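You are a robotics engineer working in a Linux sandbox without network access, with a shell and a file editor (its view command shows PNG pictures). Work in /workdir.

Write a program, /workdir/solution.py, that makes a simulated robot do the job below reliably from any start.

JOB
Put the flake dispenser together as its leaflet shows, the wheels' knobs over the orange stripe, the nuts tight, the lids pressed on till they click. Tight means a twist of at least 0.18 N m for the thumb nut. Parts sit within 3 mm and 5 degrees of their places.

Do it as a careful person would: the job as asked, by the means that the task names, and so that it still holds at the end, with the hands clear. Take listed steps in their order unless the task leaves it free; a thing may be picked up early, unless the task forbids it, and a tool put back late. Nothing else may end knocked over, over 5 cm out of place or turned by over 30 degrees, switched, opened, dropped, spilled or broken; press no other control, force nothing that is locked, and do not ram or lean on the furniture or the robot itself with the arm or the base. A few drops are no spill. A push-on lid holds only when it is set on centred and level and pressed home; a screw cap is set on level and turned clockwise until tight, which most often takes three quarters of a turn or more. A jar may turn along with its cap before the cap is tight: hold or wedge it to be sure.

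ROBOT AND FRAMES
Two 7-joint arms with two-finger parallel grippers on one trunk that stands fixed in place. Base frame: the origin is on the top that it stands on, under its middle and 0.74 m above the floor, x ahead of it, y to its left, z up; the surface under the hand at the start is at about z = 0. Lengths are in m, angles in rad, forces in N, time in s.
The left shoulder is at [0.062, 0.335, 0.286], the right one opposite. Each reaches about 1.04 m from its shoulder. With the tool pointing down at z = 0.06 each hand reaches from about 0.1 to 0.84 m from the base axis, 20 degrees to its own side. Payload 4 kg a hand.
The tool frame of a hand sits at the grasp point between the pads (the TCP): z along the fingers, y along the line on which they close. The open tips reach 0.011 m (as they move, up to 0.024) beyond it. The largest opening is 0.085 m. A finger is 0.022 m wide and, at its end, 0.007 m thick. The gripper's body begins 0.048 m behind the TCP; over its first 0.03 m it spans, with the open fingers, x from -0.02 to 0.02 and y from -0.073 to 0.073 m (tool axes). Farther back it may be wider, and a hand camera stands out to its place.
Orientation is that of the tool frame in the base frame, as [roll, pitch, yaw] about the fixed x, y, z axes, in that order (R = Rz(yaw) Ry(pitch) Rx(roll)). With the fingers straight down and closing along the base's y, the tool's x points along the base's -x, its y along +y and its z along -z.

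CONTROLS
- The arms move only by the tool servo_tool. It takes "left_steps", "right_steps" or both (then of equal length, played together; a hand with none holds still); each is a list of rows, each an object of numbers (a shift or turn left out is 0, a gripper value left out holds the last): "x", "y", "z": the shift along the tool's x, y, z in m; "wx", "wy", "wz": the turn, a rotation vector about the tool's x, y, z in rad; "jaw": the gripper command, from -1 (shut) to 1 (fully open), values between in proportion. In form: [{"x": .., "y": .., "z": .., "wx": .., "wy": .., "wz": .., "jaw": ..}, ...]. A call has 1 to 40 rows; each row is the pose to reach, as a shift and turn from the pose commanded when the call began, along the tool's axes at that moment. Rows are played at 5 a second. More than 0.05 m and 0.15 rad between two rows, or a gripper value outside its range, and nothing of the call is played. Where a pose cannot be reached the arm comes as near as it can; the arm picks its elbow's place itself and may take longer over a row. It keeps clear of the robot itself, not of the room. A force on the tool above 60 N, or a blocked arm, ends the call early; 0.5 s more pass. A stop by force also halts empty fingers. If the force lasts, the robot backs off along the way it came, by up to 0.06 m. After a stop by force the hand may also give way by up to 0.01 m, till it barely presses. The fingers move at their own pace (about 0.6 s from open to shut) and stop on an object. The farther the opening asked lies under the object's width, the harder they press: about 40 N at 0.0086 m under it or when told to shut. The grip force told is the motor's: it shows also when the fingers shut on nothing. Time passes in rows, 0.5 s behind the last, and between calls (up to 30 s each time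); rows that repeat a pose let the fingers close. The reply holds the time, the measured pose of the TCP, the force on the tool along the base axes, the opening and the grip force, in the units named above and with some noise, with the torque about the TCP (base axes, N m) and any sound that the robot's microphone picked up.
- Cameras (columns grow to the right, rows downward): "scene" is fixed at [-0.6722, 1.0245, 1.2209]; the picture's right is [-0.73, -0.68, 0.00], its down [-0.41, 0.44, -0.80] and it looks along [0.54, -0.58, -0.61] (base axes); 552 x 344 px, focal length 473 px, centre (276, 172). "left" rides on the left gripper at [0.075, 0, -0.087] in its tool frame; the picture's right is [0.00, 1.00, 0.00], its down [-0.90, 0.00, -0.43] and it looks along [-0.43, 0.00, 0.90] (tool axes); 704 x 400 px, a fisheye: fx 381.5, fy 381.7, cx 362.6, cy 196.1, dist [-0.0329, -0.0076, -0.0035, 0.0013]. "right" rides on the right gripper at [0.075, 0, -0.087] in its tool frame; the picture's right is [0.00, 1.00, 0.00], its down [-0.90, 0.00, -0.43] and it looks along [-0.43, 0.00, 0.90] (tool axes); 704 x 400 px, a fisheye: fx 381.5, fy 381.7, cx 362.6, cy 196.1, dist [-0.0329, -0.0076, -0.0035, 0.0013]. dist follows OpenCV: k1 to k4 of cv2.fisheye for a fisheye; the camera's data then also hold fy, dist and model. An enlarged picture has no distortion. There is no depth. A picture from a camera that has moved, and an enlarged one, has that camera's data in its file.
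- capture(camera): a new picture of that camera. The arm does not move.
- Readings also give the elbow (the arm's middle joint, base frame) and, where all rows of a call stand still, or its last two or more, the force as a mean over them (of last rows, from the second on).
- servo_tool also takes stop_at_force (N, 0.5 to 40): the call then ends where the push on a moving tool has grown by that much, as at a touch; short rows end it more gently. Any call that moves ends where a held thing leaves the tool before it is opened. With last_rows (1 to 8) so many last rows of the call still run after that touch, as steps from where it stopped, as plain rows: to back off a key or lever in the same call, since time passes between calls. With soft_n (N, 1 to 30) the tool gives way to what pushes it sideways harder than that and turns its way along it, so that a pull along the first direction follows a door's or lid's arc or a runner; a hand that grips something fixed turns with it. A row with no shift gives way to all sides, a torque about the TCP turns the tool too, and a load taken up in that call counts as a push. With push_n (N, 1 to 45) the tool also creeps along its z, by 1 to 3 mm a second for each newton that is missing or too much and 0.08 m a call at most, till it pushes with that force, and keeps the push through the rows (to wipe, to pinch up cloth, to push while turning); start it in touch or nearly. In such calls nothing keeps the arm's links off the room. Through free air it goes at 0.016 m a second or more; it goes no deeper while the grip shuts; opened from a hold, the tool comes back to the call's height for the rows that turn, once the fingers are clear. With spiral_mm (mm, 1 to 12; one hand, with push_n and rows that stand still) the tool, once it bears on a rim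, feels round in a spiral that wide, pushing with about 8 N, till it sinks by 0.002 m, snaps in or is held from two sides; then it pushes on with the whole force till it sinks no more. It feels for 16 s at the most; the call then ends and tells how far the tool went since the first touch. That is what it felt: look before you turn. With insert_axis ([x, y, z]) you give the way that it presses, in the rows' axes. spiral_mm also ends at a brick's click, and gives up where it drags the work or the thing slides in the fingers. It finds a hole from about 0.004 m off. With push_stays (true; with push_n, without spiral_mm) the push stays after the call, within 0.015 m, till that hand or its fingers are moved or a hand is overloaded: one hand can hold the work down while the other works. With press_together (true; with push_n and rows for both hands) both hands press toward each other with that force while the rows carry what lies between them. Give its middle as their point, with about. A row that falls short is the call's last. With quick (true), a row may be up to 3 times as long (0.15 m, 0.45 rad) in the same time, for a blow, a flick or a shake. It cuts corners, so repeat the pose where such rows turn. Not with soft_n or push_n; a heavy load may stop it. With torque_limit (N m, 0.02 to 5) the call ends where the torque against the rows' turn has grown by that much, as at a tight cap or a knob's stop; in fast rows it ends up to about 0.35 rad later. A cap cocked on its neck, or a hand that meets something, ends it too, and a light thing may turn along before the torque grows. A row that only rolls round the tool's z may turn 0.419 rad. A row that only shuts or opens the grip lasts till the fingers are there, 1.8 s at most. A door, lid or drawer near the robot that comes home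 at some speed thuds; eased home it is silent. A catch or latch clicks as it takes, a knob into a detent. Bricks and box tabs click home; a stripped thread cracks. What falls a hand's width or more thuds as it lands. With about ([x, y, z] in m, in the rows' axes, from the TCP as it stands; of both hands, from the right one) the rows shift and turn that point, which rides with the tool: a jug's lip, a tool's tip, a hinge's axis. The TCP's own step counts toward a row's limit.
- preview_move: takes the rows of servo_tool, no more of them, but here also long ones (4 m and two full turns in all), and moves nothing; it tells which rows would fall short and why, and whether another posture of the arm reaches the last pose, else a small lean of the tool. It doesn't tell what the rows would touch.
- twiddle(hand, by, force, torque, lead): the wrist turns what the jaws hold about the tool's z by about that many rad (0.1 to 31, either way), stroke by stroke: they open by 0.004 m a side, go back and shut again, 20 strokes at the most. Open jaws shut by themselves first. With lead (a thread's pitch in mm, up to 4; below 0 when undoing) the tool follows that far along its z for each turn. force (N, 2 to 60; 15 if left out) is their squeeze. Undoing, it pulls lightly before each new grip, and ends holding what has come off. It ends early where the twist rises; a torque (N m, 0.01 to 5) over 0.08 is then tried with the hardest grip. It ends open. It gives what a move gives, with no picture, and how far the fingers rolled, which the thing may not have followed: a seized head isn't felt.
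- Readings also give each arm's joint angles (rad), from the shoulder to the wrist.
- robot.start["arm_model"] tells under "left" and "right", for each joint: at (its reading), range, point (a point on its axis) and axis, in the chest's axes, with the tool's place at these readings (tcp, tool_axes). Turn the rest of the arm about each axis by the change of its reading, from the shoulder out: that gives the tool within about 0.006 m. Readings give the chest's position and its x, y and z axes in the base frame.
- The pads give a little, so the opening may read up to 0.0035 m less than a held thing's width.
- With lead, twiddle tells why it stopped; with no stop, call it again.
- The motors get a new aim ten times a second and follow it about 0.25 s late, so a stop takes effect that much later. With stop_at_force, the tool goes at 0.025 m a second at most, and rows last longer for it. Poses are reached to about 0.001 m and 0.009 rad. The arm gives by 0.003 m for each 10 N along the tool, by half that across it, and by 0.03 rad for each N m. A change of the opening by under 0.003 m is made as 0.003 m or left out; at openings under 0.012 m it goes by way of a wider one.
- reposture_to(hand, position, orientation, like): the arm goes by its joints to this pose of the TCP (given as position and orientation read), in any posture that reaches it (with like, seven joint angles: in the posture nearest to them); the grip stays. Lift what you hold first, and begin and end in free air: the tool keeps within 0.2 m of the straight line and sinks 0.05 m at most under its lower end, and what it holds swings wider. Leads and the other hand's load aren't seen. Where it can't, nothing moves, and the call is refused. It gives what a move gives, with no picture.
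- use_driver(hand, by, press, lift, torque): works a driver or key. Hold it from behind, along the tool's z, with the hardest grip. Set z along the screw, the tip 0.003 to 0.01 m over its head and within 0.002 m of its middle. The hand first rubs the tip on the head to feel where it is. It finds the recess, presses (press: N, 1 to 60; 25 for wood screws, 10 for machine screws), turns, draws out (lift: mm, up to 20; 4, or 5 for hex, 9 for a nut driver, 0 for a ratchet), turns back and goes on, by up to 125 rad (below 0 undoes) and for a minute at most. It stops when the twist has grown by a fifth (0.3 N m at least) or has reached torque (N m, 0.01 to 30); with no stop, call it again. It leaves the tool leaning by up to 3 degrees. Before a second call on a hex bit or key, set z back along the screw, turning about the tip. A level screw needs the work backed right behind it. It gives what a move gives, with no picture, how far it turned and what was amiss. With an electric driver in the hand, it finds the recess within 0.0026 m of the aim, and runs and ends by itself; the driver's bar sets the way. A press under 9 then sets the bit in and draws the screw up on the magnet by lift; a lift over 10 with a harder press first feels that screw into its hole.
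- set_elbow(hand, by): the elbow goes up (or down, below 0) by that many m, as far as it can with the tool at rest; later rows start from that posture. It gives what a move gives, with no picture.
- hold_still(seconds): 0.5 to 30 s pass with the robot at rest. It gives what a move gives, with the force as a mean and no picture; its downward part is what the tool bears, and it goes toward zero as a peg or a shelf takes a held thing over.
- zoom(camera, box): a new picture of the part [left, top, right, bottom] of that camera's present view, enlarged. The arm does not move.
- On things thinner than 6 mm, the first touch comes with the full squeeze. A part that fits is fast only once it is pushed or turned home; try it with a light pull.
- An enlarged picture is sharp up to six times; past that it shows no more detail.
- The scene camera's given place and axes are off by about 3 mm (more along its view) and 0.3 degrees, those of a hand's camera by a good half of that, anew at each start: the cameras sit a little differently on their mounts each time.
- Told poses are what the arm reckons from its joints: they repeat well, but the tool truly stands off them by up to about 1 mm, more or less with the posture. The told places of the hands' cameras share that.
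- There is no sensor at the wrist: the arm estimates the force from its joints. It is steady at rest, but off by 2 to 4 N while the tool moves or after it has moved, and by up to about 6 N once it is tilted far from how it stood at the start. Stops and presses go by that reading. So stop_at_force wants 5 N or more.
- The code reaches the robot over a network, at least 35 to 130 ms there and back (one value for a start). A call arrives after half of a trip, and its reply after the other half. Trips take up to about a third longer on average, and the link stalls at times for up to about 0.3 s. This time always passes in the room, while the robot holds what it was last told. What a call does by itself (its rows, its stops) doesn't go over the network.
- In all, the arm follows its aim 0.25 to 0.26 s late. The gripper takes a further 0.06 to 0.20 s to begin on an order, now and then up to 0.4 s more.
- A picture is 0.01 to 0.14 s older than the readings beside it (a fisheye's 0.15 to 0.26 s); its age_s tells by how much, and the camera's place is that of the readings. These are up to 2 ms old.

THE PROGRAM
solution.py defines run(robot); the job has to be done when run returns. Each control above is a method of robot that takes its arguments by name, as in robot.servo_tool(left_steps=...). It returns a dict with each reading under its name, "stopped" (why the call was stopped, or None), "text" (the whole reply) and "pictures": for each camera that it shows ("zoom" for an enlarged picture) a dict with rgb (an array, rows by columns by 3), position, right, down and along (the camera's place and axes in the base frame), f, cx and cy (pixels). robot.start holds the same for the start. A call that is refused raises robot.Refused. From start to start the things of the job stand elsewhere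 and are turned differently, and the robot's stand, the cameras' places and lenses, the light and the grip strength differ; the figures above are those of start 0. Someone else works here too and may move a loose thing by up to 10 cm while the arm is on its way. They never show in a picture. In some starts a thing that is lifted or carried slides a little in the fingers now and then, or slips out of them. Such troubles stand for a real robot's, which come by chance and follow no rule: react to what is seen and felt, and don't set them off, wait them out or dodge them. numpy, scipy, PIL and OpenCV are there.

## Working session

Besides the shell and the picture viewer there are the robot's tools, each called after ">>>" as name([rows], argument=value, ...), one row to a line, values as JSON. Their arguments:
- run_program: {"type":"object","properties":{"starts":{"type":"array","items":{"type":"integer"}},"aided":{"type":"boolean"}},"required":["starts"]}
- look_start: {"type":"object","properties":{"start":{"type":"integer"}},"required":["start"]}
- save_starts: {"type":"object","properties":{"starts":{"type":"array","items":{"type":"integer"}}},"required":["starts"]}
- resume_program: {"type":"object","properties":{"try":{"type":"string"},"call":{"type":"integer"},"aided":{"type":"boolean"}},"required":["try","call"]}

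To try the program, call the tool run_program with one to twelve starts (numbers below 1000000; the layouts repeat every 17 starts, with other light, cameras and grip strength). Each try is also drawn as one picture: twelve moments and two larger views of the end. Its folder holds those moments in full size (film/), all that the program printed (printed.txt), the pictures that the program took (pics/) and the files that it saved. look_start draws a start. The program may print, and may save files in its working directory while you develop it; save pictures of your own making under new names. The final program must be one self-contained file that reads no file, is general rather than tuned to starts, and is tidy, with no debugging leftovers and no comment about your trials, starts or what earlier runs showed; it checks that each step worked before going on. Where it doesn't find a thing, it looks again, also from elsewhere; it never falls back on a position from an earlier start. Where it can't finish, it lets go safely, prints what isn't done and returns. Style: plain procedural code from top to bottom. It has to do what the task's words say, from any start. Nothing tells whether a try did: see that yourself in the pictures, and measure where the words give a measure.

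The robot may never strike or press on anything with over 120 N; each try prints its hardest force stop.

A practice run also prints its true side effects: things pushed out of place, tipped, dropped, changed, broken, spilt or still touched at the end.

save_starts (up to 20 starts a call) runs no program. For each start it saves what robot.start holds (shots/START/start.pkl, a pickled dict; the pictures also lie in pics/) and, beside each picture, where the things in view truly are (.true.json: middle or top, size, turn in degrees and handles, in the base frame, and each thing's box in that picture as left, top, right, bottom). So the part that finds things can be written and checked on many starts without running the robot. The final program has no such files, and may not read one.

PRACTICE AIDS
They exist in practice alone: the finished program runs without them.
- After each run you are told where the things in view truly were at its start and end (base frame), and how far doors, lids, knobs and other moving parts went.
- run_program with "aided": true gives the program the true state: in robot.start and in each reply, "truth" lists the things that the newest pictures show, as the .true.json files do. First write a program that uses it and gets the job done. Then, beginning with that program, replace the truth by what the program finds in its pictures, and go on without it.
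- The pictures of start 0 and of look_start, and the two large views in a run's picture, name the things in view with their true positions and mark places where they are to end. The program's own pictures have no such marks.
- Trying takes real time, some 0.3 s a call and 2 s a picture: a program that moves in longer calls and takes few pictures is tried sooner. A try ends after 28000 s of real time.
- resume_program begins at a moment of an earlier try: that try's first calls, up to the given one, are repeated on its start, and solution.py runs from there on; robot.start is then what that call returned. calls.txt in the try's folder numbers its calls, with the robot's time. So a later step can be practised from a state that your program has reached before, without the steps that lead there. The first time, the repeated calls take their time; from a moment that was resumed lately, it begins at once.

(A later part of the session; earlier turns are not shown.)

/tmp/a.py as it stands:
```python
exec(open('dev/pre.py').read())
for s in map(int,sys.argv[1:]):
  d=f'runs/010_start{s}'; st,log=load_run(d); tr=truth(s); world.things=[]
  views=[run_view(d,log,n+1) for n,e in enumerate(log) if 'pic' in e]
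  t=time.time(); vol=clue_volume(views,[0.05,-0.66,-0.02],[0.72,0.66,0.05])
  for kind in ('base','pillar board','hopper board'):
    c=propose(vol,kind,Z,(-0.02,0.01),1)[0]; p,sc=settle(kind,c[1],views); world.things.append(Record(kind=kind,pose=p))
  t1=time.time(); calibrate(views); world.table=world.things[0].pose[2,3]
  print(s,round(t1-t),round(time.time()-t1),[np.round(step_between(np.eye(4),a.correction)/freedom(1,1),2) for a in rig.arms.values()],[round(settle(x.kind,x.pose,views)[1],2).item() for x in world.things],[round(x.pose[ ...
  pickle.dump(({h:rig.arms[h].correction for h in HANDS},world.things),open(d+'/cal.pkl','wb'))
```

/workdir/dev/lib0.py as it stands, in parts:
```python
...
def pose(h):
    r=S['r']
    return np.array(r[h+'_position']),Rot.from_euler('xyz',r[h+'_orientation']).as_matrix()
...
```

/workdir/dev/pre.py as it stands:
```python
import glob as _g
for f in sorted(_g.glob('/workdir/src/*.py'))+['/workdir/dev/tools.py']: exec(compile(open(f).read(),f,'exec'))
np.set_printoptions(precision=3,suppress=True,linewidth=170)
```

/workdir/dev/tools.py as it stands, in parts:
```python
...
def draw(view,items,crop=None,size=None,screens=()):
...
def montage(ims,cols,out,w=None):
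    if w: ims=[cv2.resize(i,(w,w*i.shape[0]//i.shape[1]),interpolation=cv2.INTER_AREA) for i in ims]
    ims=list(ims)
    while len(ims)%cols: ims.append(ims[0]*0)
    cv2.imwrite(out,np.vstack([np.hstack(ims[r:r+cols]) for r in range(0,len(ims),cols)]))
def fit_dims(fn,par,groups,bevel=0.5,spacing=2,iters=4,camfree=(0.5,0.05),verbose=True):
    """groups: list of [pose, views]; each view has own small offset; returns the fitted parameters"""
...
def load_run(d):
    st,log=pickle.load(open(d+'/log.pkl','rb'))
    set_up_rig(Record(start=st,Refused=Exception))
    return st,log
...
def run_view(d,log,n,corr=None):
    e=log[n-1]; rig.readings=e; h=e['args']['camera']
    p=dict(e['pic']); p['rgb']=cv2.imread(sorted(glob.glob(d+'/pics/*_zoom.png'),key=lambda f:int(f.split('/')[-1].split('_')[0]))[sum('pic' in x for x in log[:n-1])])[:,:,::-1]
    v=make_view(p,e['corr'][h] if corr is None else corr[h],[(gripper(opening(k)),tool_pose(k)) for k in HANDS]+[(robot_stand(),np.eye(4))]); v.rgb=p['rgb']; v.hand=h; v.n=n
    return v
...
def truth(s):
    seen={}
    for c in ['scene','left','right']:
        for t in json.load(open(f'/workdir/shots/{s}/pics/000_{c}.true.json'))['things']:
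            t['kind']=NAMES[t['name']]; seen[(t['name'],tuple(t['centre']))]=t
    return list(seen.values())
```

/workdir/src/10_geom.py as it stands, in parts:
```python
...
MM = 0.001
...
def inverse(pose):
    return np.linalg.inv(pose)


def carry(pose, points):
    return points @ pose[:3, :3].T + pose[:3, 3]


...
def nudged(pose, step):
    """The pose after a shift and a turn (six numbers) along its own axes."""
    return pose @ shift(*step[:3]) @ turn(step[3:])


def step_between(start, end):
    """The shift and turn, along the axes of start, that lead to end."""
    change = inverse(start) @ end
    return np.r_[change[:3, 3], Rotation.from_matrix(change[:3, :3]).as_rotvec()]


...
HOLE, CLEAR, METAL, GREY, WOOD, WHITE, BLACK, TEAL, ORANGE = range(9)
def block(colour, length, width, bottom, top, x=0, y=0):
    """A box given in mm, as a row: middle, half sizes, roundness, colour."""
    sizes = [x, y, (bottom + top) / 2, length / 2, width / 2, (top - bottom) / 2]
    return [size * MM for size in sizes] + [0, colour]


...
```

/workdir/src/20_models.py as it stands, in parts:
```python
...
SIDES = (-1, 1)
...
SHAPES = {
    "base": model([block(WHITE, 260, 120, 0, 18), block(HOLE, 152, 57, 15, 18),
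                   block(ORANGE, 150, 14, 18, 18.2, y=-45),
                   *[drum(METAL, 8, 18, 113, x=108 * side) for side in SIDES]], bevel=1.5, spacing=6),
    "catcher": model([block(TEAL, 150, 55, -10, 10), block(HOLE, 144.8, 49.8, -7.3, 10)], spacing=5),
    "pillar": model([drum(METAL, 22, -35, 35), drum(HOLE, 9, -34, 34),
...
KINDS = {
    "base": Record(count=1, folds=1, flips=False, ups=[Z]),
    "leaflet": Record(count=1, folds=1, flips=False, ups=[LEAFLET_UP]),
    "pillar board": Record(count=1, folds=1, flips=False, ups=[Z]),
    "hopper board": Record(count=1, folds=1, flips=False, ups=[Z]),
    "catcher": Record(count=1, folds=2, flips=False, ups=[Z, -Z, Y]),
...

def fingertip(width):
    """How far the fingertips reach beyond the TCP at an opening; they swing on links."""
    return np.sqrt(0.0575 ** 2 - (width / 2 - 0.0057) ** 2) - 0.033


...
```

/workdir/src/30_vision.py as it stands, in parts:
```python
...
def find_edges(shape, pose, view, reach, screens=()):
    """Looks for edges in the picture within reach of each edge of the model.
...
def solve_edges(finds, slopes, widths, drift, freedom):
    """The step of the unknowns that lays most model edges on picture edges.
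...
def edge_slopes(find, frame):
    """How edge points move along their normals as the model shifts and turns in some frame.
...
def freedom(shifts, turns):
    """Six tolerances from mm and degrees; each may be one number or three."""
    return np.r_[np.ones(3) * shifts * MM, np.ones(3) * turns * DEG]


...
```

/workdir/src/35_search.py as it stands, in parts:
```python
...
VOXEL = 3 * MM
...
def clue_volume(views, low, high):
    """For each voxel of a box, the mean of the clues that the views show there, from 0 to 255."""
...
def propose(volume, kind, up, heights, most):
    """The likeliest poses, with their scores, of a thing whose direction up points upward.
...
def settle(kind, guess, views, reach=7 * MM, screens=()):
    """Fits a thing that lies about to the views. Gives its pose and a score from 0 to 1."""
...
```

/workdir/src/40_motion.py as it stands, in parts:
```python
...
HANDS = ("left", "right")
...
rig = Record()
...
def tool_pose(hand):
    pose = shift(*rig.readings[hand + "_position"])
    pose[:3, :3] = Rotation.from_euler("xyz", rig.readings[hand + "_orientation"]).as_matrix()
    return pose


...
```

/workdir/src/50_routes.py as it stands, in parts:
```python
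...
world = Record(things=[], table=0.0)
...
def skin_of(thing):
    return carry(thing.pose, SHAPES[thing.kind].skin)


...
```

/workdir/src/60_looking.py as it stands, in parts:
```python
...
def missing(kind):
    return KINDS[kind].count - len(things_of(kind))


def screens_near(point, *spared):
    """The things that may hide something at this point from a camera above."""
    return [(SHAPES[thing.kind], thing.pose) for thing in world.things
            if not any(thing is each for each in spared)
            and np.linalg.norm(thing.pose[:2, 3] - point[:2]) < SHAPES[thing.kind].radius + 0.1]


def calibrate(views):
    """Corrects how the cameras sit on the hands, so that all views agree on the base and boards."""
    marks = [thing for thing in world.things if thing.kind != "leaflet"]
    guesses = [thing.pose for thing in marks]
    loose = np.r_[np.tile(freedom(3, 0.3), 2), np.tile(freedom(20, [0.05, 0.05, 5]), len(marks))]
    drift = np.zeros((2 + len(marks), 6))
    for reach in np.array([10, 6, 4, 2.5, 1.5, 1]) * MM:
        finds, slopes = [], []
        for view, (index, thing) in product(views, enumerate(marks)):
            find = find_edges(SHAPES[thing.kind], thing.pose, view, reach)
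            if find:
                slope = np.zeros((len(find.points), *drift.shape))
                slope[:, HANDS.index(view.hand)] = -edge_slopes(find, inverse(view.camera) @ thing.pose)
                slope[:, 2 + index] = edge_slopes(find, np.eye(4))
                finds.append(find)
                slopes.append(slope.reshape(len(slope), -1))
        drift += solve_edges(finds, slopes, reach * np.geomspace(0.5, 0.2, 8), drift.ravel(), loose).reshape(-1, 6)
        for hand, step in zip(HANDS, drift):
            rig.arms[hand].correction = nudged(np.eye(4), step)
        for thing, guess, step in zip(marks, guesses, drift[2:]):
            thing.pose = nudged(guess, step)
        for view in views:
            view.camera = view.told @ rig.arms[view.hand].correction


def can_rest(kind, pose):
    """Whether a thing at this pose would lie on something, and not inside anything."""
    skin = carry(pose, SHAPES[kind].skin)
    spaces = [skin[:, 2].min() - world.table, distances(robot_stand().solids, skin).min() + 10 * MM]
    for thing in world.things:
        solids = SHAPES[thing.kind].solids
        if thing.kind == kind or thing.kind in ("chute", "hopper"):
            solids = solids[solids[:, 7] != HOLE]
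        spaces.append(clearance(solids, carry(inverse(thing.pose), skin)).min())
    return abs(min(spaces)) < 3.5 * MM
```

View /workdir/v/a.png

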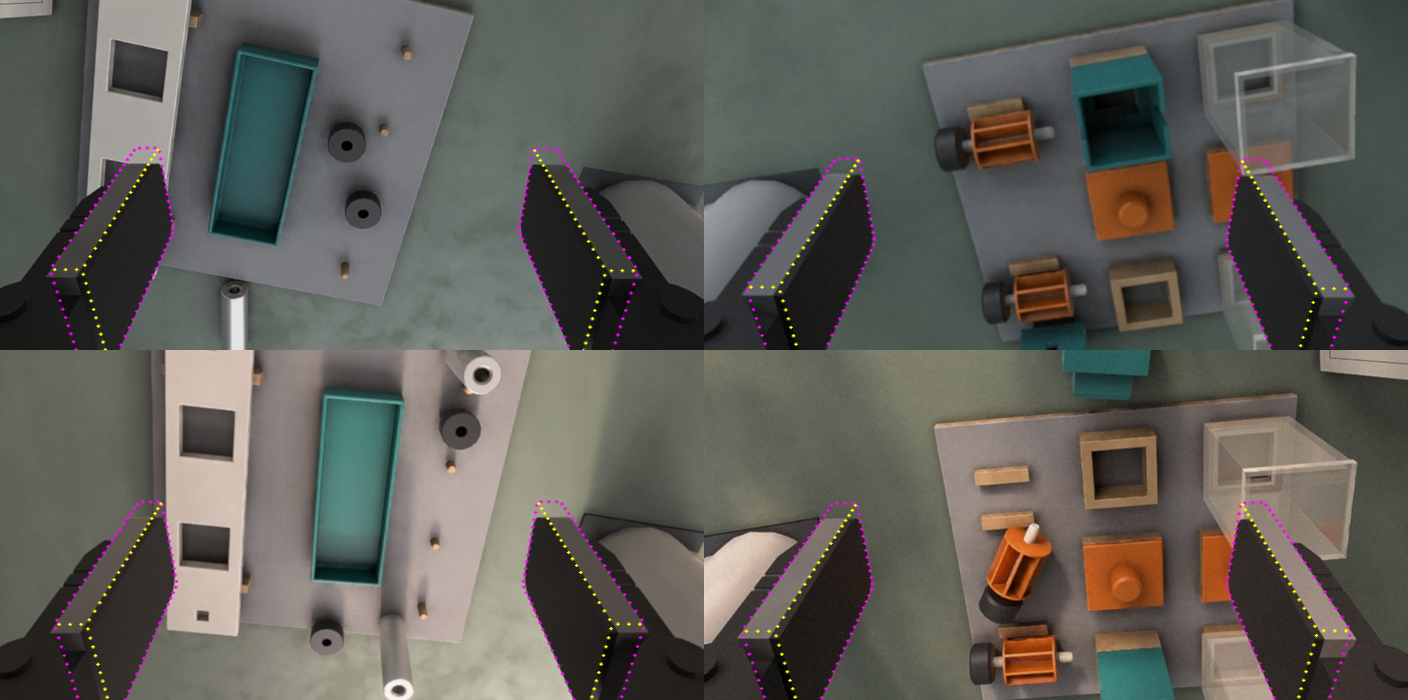

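```bash
cd /workdir && cat > /tmp/b.py <<'EOF'
exec(open('dev/pre.py').read())
def pads(tip=11,th=7.5,w=22,inner=42.65,back=-29,x=0): return [block(GREY,w,th,back,tip,x=x,y=s*(inner+th/2)) for s in SIDES]
ims=[];groups=[];Ts=[]
for s in (0,5,6,8,9,10,11,13,14,15,16,27):
  d=f'runs/010_start{s}'; st,log=load_run(d); corr,_=pickle.load(open(d+'/cal.pkl','rb'))
  ns=[n+1 for n,e in enumerate(log) if 'pic' in e]
  for n in (ns[4],ns[13]):
    v=run_view(d,log,n,corr); v.screens=[]; T=tool_pose(v.hand); groups.append([T,[v]]); Ts.append(T)
par=dict(th=7,w=22,tip=7,back=-30,x=0)
for k in range(2):
  par,m,obs=fit_dims(pads,par,groups,bevel=0.2)
  D=np.array([step_between(T,o[1])/freedom(1,1) for T,o in zip(Ts,obs)]); print(np.round(D[:,:3],1).T); print(D.mean(0),D.std(0))
montage([draw(o[0],[(m,o[1])],crop=(carry(o[1],np.array([0,s*.045,-.012])),0.03),size=450) for o in obs[:4] for s in (-1,1)],4,'v/a.png')
EOF
python3 /tmp/b.py
```

```text
{'th': 5.27, 'w': 23.92, 'tip': 6.99, 'back': -30.66, 'x': 1.23} [0.78, 0.83, 0.79, 0.82, 0.82, 0.81, 0.81, 0.81, 0.82, 0.83, 0.79, 0.84, 0.81, 0.84, 0.81, 0.79, 0.83, 0.84, 0.83, 0.84, 0.83, 0.83, 0.79, 0.83]
[[-0.6  0.5 -0.  -0.3 -0.   0.5 -0.   0.9  0.9  0.8 -0.9 -0.8  0.4 -0.6 -3.9  0.7  0.4 -0.5  0.4 -0.5  1.4 -0.8  0.4 -0.2]
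 [-0.3 -1.  -2.3  0.7 -0.8  0.3 -0.3 -0.1  0.6 -0.3 -0.1  0.3 -0.2 -0.2 -0.9  0.  -0.3  0.3  0.8 -0.9 -0.3 -0.2  1.4 -0.3]
 [ 4.2  5.   2.4  3.9  0.4  2.5  2.9  4.1  3.1  3.4  2.8  3.1  5.5  6.7  3.4  4.7  3.2  3.3  1.3  2.6  3.6  3.5  2.4  3.6]]
[-0.078 -0.178  3.413 -0.026  0.139 -0.015] [1.001 0.721 1.264 0.117 0.281 0.144]
{'th': 5.27, 'w': 23.92, 'tip': 6.95, 'back': -30.7, 'x': 1.25} [0.78, 0.83, 0.79, 0.82, 0.82, 0.81, 0.81, 0.81, 0.82, 0.83, 0.79, 0.85, 0.8, 0.85, 0.81, 0.79, 0.83, 0.83, 0.83, 0.84, 0.83, 0.83, 0.79, 0.83]
[[-0.6  0.5  0.  -0.2 -0.   0.5 -0.   0.9  0.9  0.8 -0.9 -0.8  0.3 -0.6 -4.   0.7  0.4 -0.5  0.4 -0.5  1.4 -0.7  0.4 -0.2]
 [-0.3 -1.  -2.3  0.6 -0.8  0.3 -0.3 -0.1  0.6 -0.3 -0.   0.3 -0.2 -0.3 -0.9 -0.  -0.2  0.3  0.9 -0.9 -0.3 -0.2  1.4 -0.4]
 [ 4.3  5.   2.5  4.   0.4  2.5  3.   4.1  3.1  3.5  2.9  3.1  5.6  6.7  3.5  4.8  3.2  3.4  1.3  2.7  3.6  3.5  2.5  3.6]]
[-0.073 -0.18   3.453 -0.03   0.188 -0.025] [1.017 0.724 1.272 0.125 0.201 0.164]
```

View /workdir/v/a.png

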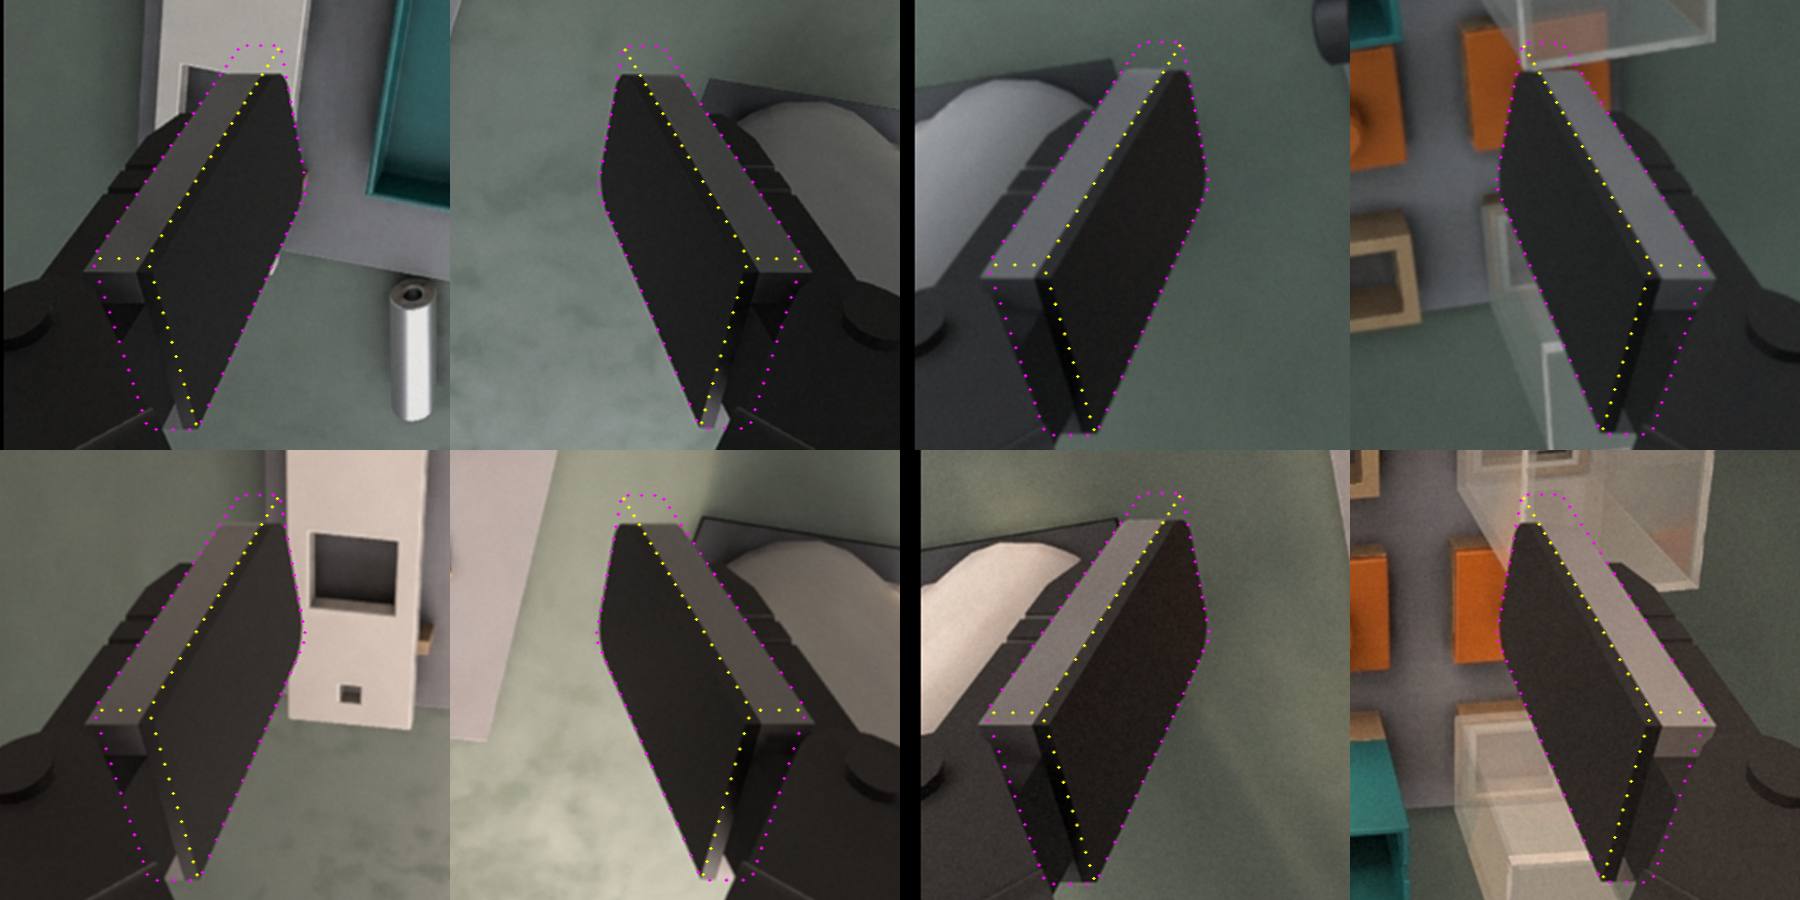

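```bash
cd /workdir && cat > /tmp/b.py <<'EOF'
exec(open('dev/pre.py').read())
def pads(tip=11,th=7.5,near=11,far=11,inner=42.65,back=-27): return [block(GREY,near+far,th,back,tip,x=(near-far)/2,y=s*(inner+th/2)) for s in SIDES]
model0=model
def model(sol,bevel,spacing):
    m=model0(sol,bevel,1); p=m.points; s=m.solids[1]
    u=(np.c_[p[:,0],abs(p[:,1]),p[:,2]]-s[:3])/s[3:6]
    long=abs(m.directions[:,2])>.5
    keep=(u[:,2]>-.99)&~(long&(u[:,0]*u[:,1]<0))&(~long|(np.arange(len(p))%3==0))
    m.points,m.directions,m.owners=p[keep],m.directions[keep],m.owners[keep]; return m
ims=[];groups=[];Ts=[]
for s in (0,5,6,8,9,10,11,13,14,15,16,27):
  d=f'runs/010_start{s}'; st,log=load_run(d); corr,_=pickle.load(open(d+'/cal.pkl','rb'))
  ns=[n+1 for n,e in enumerate(log) if 'pic' in e]
  for n in (ns[4],ns[13]):
    v=run_view(d,log,n,corr); v.screens=[]; T=tool_pose(v.hand); groups.append([T,[v]]); Ts.append(T)
par=dict(th=7.5,near=10.5,far=11,tip=10)
for k in range(2):
  par,m,obs=fit_dims(pads,par,groups,bevel=0.2)
  D=np.array([step_between(T,o[1])/freedom(1,1) for T,o in zip(Ts,obs)]); print(np.round(D[:,:3],1).T); print(np.median(D,0),D.std(0))
montage([draw(o[0],[(m,o[1])],crop=(carry(o[1],np.array([0,s*.045,-.012])),0.03),size=400) for o in obs[:2] for s in (-1,1)],4,'v/a.png')
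EOF
python3 /tmp/b.py
```

```text
{'th': 8.18, 'near': 9.87, 'far': 10.36, 'tip': 10.33} [0.89, 0.91, 0.89, 0.86, 0.89, 0.88, 0.9, 0.89, 0.88, 0.9, 0.9, 0.89, 0.88, 0.9, 0.88, 0.89, 0.89, 0.9, 0.89, 0.87, 0.91, 0.9, 0.87, 0.9]
[[-1.5 -0.2 -0.8 -1.  -0.7 -0.3 -0.8  0.1  0.   0.  -1.7 -1.4 -0.3 -1.4 -4.9 -0.2 -0.3 -1.2 -0.5 -1.1  0.5 -1.3 -0.4 -1.1]
 [-0.3 -1.1 -2.2  0.5 -0.8  0.3 -0.2 -0.1  0.6 -0.3 -0.1 -0.1 -0.2 -0.2 -1.1  0.1 -0.1  0.2  0.9 -0.6 -0.5 -0.3  1.5 -0.4]
 [ 0.7  1.4 -1.3  0.5 -1.8 -1.  -0.5  0.7 -0.4  0.3 -0.2 -0.2  2.   3.4  0.2  1.3 -0.1 -0.  -1.9 -0.8  0.2 -0.  -1.1  0.3]]
[-0.768 -0.183 -0.02  -0.018 -1.934  0.056] [1.013 0.71  1.169 0.279 0.579 0.307]
{'th': 8.4, 'near': 9.65, 'far': 10.19, 'tip': 10.46} [0.92, 0.92, 0.91, 0.89, 0.92, 0.9, 0.93, 0.91, 0.91, 0.94, 0.92, 0.92, 0.92, 0.93, 0.9, 0.91, 0.92, 0.92, 0.93, 0.91, 0.94, 0.92, 0.92, 0.91]
[[-1.4 -0.2 -0.7 -1.  -0.7 -0.3 -0.7  0.2  0.1  0.2 -1.6 -1.4 -0.2 -1.3 -4.7 -0.  -0.2 -1.2 -0.4 -1.1  0.5 -1.3 -0.3 -1. ]
 [-0.3 -1.  -2.3  0.7 -0.7  0.4 -0.3 -0.1  0.6 -0.3 -0.1  0.3 -0.2 -0.2 -0.9  0.  -0.2  0.2  0.9 -0.9 -0.3 -0.2  1.4 -0.4]
 [ 0.6  1.4 -1.4  0.4 -1.9 -1.  -0.6  0.6 -0.5  0.1 -0.3 -0.4  1.9  3.3  0.1  1.2 -0.2 -0.1 -2.  -0.9  0.1 -0.1 -1.2  0.3]]
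[-0.688 -0.196 -0.084 -0.012 -0.508  0.029] [1.01  0.728 1.172 0.116 0.268 0.127]
```

View /workdir/v/a.png

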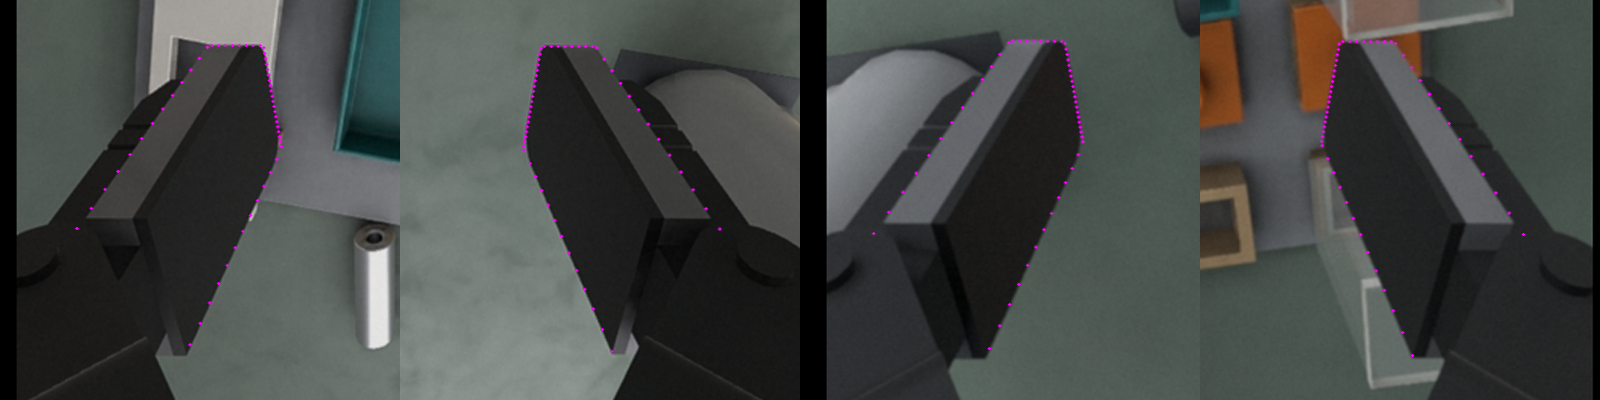

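```bash
cd /workdir && python3 - <<'EOF'
s=open('src/20_models.py').read()
s=s.replace('''def fingertip(width):''','''def open_pads():
    """The outline of the fully open fingertips, as a hand's own camera sees it."""
    pads = model([block(GREY, 19.9, 8.4, -27, 10.4, x=-0.95, y=46.85 * side) for side in SIDES], 0.2, 1)
    x, y, z = pads.points.T / MM
    clean = (z > 10) | (z > -15) & ((x > 0) == (abs(y) > 47))
    pads.points, pads.directions, pads.owners = pads.points[clean], pads.directions[clean], pads.owners[clean]
    return pads


def fingertip(width):''')
open('src/20_models.py','w').write(s)
s=open('src/60_looking.py').read()
a=s.index('def calibrate'); b=s.index('def can_rest')
s=s[:a]+'''def calibrate(views):
    """Corrects how the cameras sit on the hands, by the fingers, the base and the boards in the views."""
    marks = [thing for thing in world.things if thing.kind != "leaflet"]
    guesses, pads = [thing.pose for thing in marks], open_pads()
    loose = np.r_[np.tile(freedom(3, 0.2), 2), np.tile(freedom(20, [0.05, 0.05, 5]), len(marks))]
    drift = np.zeros((2 + len(marks), 6))
    for reach in np.array([10, 7, 5, 3.5, 2.5, 1.5, 1]) * MM:
        finds, slopes = [], []
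        for view in views:
            fingers = (pads, view.told @ inverse(rig.arms[view.hand].mount), Record(**{**vars(view), "screens": []}))
            for index, sight in enumerate([fingers, *[(SHAPES[thing.kind], thing.pose, view) for thing in marks]]):
                find = find_edges(*sight, reach)
                if find:
                    slope = np.zeros((len(find.points), *drift.shape))
                    slope[:, HANDS.index(view.hand)] = -edge_slopes(find, inverse(view.camera) @ sight[1])
                    if sight is not fingers:
                        slope[:, 1 + index] = edge_slopes(find, np.eye(4))
                    finds.append(find)
                    slopes.append(slope.reshape(len(slope), -1))
        drift += solve_edges(finds, slopes, reach * np.geomspace(0.5, 0.2, 8), drift.ravel(), loose).reshape(-1, 6)
        for hand, step in zip(HANDS, drift):
            rig.arms[hand].correction = nudged(np.eye(4), step)
        for thing, guess, step in zip(marks, guesses, drift[2:]):
            thing.pose = nudged(guess, step)
        for view in views:
            view.camera = view.told @ rig.arms[view.hand].correction


'''+s[b:]
open('src/60_looking.py','w').write(s)
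EOF
export OMP_NUM_THREADS=1 OPENBLAS_NUM_THREADS=1; (python3 /tmp/a.py 0 5 6 8 9 10 & python3 /tmp/a.py 11 13 14 15 16 27; wait) 2>&1 | sed 's/array//g'
```

```text
11 6 3 [([ 0.16,  1.69,  0.8 , -0.07, -0.15,  0.11]), ([-0.01, -1.65, -1.81,  0.03,  0.05, -0.28])] [0.74, 0.77, 0.73] [-2.1, -3.3, -3.3] [-0.508  0.916  0.867]
13 7 3 [([-0.49, -0.98,  1.85,  0.07,  0.21, -0.13]), ([-0.3 ,  0.35, -6.11, -0.04,  0.04,  0.14])] [0.6, 0.69, 0.65] [-7.5, -8.5, -8.2] [-0.166  0.101  0.533]
14 6 3 [([ 0.21,  0.19,  2.65, -0.1 , -0.06, -0.06]), ([ 0.96,  0.32, -0.17, -0.15,  0.03, -0.06])] [0.77, 0.69, 0.62] [-8.3, -8.5, -8.1] [ 0.734 -0.234  0.706]
15 8 3 [([-0.61, -0.87,  1.02,  0.23,  0.07, -0.02]), ([0.81, 1.88, 0.14, 0.03, 0.17, 0.09])] [0.75, 0.73, 0.73] [-3.9, -5.0, -5.0] [0.348 0.497 1.076]
16 7 3 [([-1.27, -1.38, -3.13, -0.46, -0.11,  0.12]), ([ 2.16,  1.86, -0.43,  0.07, -0.07, -0.08])] [0.82, 0.75, 0.67] [-5.9, -5.6, -5.3] [ 0.783 -0.149  0.148]
27 6 3 [([-1.48,  1.03, -0.25, -0.08,  0.01,  0.02]), ([ 0.55,  0.12, -0.42,  0.15, -0.09,  0.18])] [0.78, 0.69, 0.64] [-3.9, -4.7, -4.5] [-0.831  0.094  1.132]
0 7 3 [([ 0.32,  0.9 , -3.38, -0.07,  0.07, -0.31]), ([ 1.69, -0.9 , -2.35,  0.06, -0.11, -0.28])] [0.78, 0.74, 0.67] [0.9, -0.2, -0.0] [-0.168  0.223  0.927]
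5 8 3 [([ 0.03, -0.06, -2.84, -0.13, -0.04,  0.18]), ([ 2.12,  0.51, -1.58,  0.02, -0.09,  0.06])] [0.71, 0.73, 0.71] [-2.4, -2.8, -2.5] [ 0.962 -0.736  0.589]
6 7 3 [([ 0.16, -2.17,  6.21,  0.09,  0.01, -0.25]), ([ 0.82, -1.81, -3.34, -0.09, -0.07, -0.24])] [0.75, 0.75, 0.72] [-5.4, -6.1, -6.0] [ 0.78  -0.341  1.577]
8 8 3 [([-0.04, -0.5 , -0.96, -0.12, -0.1 , -0.04]), ([ 0.09,  0.11, -2.34, -0.04, -0.17,  0.18])] [0.77, 0.71, 0.66] [-2.5, -3.0, -2.5] [0.16  0.661 0.484]
9 7 3 [([ 0.46, -0.44, -1.43, -0.11,  0.04,  0.26]), ([ 0.17,  1.26,  1.05, -0.05, -0.16,  0.16])] [0.76, 0.69, 0.68] [-0.6, -0.9, -0.5] [-0.549 -0.434  0.437]
10 6 3 [([-0.79, -0.57,  2.89, -0.04, -0.21,  0.08]), ([-0.38,  0.78, -0.18, -0.  , -0.04,  0.06])] [0.84, 0.69, 0.68] [-1.6, -2.3, -2.0] [ 0.108 -0.196  0.388]
```

```bash
cd /workdir && cat >> src/60_looking.py <<'EOF'
def explain(volume, thing):
    """Wipes the clues that a known thing accounts for."""
    cells = np.round((skin_of(thing) - volume.low) / VOXEL).astype(int)
    ground = np.zeros(volume.clues.shape[2:], np.uint8)
    outline_cells = cv2.convexHull(cells[:, 1::-1].astype(np.int32))
    if "board" in thing.kind:
        cv2.polylines(ground, [outline_cells], True, 1, 2)
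    else:
        cv2.fillConvexPoly(ground, outline_cells, 1)
    top = cells[:, 2].min() + 8 if thing.kind == "base" else cells[:, 2].max() + 2 if "board" in thing.kind else None
    volume.clues[:, :top, ground > 0] = 0


EOF
cat > /tmp/c.py <<'EOF'
exec(open('dev/pre.py').read())
for s in map(int,sys.argv[1:]):
  d=f'runs/010_start{s}'; st,log=load_run(d); tr=truth(s); corr,world.things=pickle.load(open(d+'/cal.pkl','rb'))
  world.table=np.mean([x.pose[2,3] for x in world.things])
  views=[run_view(d,log,n+1,corr) for n,e in enumerate(log) if 'pic' in e]
  t=time.time(); vol=clue_volume(views,[0.05,-0.68,world.table-.003],[0.72,0.68,0.15])
  for x in world.things: explain(vol,x)
  out=['%d'%s]; rec=[]
  for kind,K in KINDS.items():
    if not missing(kind): continue
    cands=[]
    for up in K.ups:
        for sc,p in propose(vol,kind,up,world.table+np.array([-.001,0.001 if kind=='leaflet' else 0.024]),K.count+2):
            q,s2=settle(kind,p,views,screens=screens_near(p[:3,3])); cands.append((s2,sc,q))
    out.append('\n  %s:'%kind); nf=0
    for s2,sc,q in sorted(cands,key=lambda c:-c[0]):
        ctr=carry(q,SHAPES[kind].middle); dd=min([np.linalg.norm(ctr-x['centre']) for x in tr if x['kind']==kind] or [-.001])
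        ok=can_rest(kind,q) or (kind=='leaflet' and missing(kind))
        rec.append((kind,q,sc,s2,dd,ok))
        if ok and missing(kind):
            world.things.append(Record(kind=kind,pose=q)); explain(vol,world.things[-1]); out.append('%.2f/%.2f%s'%(sc,s2,'' if dd<.0025 else ' BAD%.0f'%(dd*1000)))
        elif ok and not nf: out.append('(%.2f/%.2f d%.0f)'%(sc,s2,dd*1000)); nf=1
  print(' '.join(out).replace('\n  ',''),round(time.time()-t),flush=True)
  pickle.dump((world.things,rec),open(d+'/found.pkl','wb'))
EOF
export OMP_NUM_THREADS=1 OPENBLAS_NUM_THREADS=1; (python3 /tmp/c.py 0 5 6 8 9 10 & python3 /tmp/c.py 11 13 14 15 16 27; wait) 2>&1 | sed 's/0\././g'
```

```text
0 leaflet: .32/.90 BAD6 (.33/.61 d28) catcher: .72/.50 BAD14 plate: chute: .63/.67 .67/.66 (.66/.55 d18) lid: .82/.86 .78/.75 (.51/.32 d19) wheel: nut: .69/.60 BAD562 .72/.58 BAD702 hopper: .73/.72 .71/.65 (.54/.41 d553) pillar: .78/.84 16
11 leaflet: .32/.79 BAD15 (.32/.72 d4) catcher: .73/.50 BAD15 plate: chute: .71/.78 .75/.68 (.69/.66 d18) lid: .80/.87 BAD3 .80/.86 (.50/.29 d24) wheel: .60/.72 nut: .66/.63 .68/.55 BAD446 (.60/.31 d445) hopper: .71/.77 BAD4 .62/.76 (.50/.46 d125) pillar: .53/.74 .33/.47 BAD88 17
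5 leaflet: .32/.70 BAD15 (.31/.68 d22) catcher: plate: chute: .72/.78 .69/.74 (.72/.72 d1) lid: .82/.87 .75/.87 wheel: .63/.74 .45/.41 BAD12 nut: .68/.54 BAD650 .70/.45 BAD511 hopper: .67/.73 .67/.73 pillar: .62/.81 BAD830 .60/.73 BAD824 17
13 leaflet: .32/.79 BAD6 (.33/.64 d39) catcher: .65/.55 BAD12 (.67/.44 d15) plate: chute: .74/.79 .78/.73 (.69/.69 d1) lid: .81/.82 .73/.77 wheel: .64/.78 .48/.45 BAD13 nut: .64/.65 .72/.61 BAD468 (.54/.41 d827) hopper: .63/.78 .66/.78 (.44/.37 d86) pillar: .58/.58 BAD476 .36/.56 BAD654 (.37/.50 d656) 17
6 leaflet: .27/.69 BAD13 (.28/.53 d27) catcher: .69/.61 BAD10 plate: chute: .73/.76 .74/.76 BAD3 (.75/.70 d3) lid: .80/.88 .81/.88 wheel: nut: .73/.64 BAD444 .76/.64 BAD582 (.66/.47 d3) hopper: .67/.74 .51/.38 BAD117 (.42/.38 d170) pillar: .61/.79 17
14 leaflet: .33/.76 BAD11 (.33/.69 d18) catcher: .52/.32 BAD29 plate: chute: .67/.75 .67/.68 (.60/.58 d20) lid: .80/.86 .75/.73 wheel: .67/.80 .62/.68 nut: .57/.33 BAD177 .53/.23 BAD871 hopper: .60/.70 .60/.67 BAD3 (.38/.33 d151) pillar: .59/.82 .30/.41 BAD608 (.30/.40 d229) 17
8 leaflet: .31/.77 BAD9 (.32/.63 d30) catcher: .48/.13 BAD28 plate: chute: .72/.79 .75/.78 (.72/.65 d19) lid: .79/.87 .74/.78 wheel: .61/.72 .42/.36 BAD10 (.42/.12 d503) nut: .63/.44 BAD8 .64/.40 BAD200 hopper: .63/.71 .45/.48 BAD183 (.50/.43 d360) pillar: .56/.73 .63/.00 BAD570 17
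15 leaflet: .29/.90 (.27/.69 d-1) catcher: .89/.67 plate: chute: .66/.74 .67/.69 (.65/.62 d18) lid: .80/.85 .79/.83 wheel: nut: .70/.63 BAD487 .75/.63 BAD627 (.64/.40 d464) hopper: .70/.72 .58/.48 BAD126 (.46/.41 d142) pillar: .70/.78 .57/.72 (.61/.67 d565) 17
9 leaflet: .30/.83 BAD9 (.28/.58 d36) catcher: .59/.37 BAD21 plate: chute: .69/.71 .70/.67 (.66/.58 d19) lid: .79/.82 .67/.73 (.48/.16 d92) wheel: .61/.64 .60/.61 (.33/.07 d55) nut: .64/.72 .64/.48 BAD6 (.62/.46 d489) hopper: .61/.72 .52/.59 BAD128 (.43/.40 d85) pillar: .58/.57 BAD266 19
16 leaflet: .31/.80 BAD8 (.30/.70 d18) catcher: .71/.58 BAD16 plate: chute: .72/.76 .70/.71 (.78/.71 d1) lid: .81/.88 .77/.79 wheel: nut: .70/.60 BAD586 .68/.57 BAD724 (.49/.20 d750) hopper: .68/.72 .65/.70 (.55/.44 d557) pillar: .60/.62 BAD584 .60/.47 BAD86 19
27 leaflet: .34/.69 (.32/.62 d-1) catcher: plate: chute: .74/.81 .69/.78 (.66/.69 d20) lid: .72/.78 .72/.65 wheel: .58/.72 .60/.65 nut: .54/.54 .56/.44 BAD592 hopper: .65/.75 .65/.74 (.52/.31 d630) pillar: .59/.78 .34/.45 BAD567 18
10 leaflet: .34/.81 BAD7 (.33/.67 d42) catcher: plate: chute: .72/.79 .71/.74 (.71/.68 d19) lid: .78/.85 .73/.77 (.51/.30 d20) wheel: .63/.71 .34/.15 BAD54 nut: .63/.67 BAD3 .66/.56 BAD473 hopper: .67/.78 .69/.78 (.51/.33 d594) pillar: .58/.77 .60/.70 BAD533 19
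```

```bash
cd /workdir && cat > /tmp/d.py <<'EOF'
exec(open('dev/pre.py').read())
ims=[]
for a in sys.argv[1:]:
  s,*ks=map(int,a.split(':')); d=f'runs/010_start{s}'; st,log=load_run(d); corr,_=pickle.load(open(d+'/cal.pkl','rb')); things,rec=pickle.load(open(d+'/found.pkl','rb'))
  ns=[n+1 for n,e in enumerate(log) if 'pic' in e]
  for k in ks: ims.append(draw(run_view(d,log,ns[k],corr),[(SHAPES[t.kind],t.pose,t.kind) for t in things])[:520])
montage(ims,2,'v/a.png')
EOF
python3 /tmp/d.py 0:1:7:10 5:1
```

```text
(no output)
```

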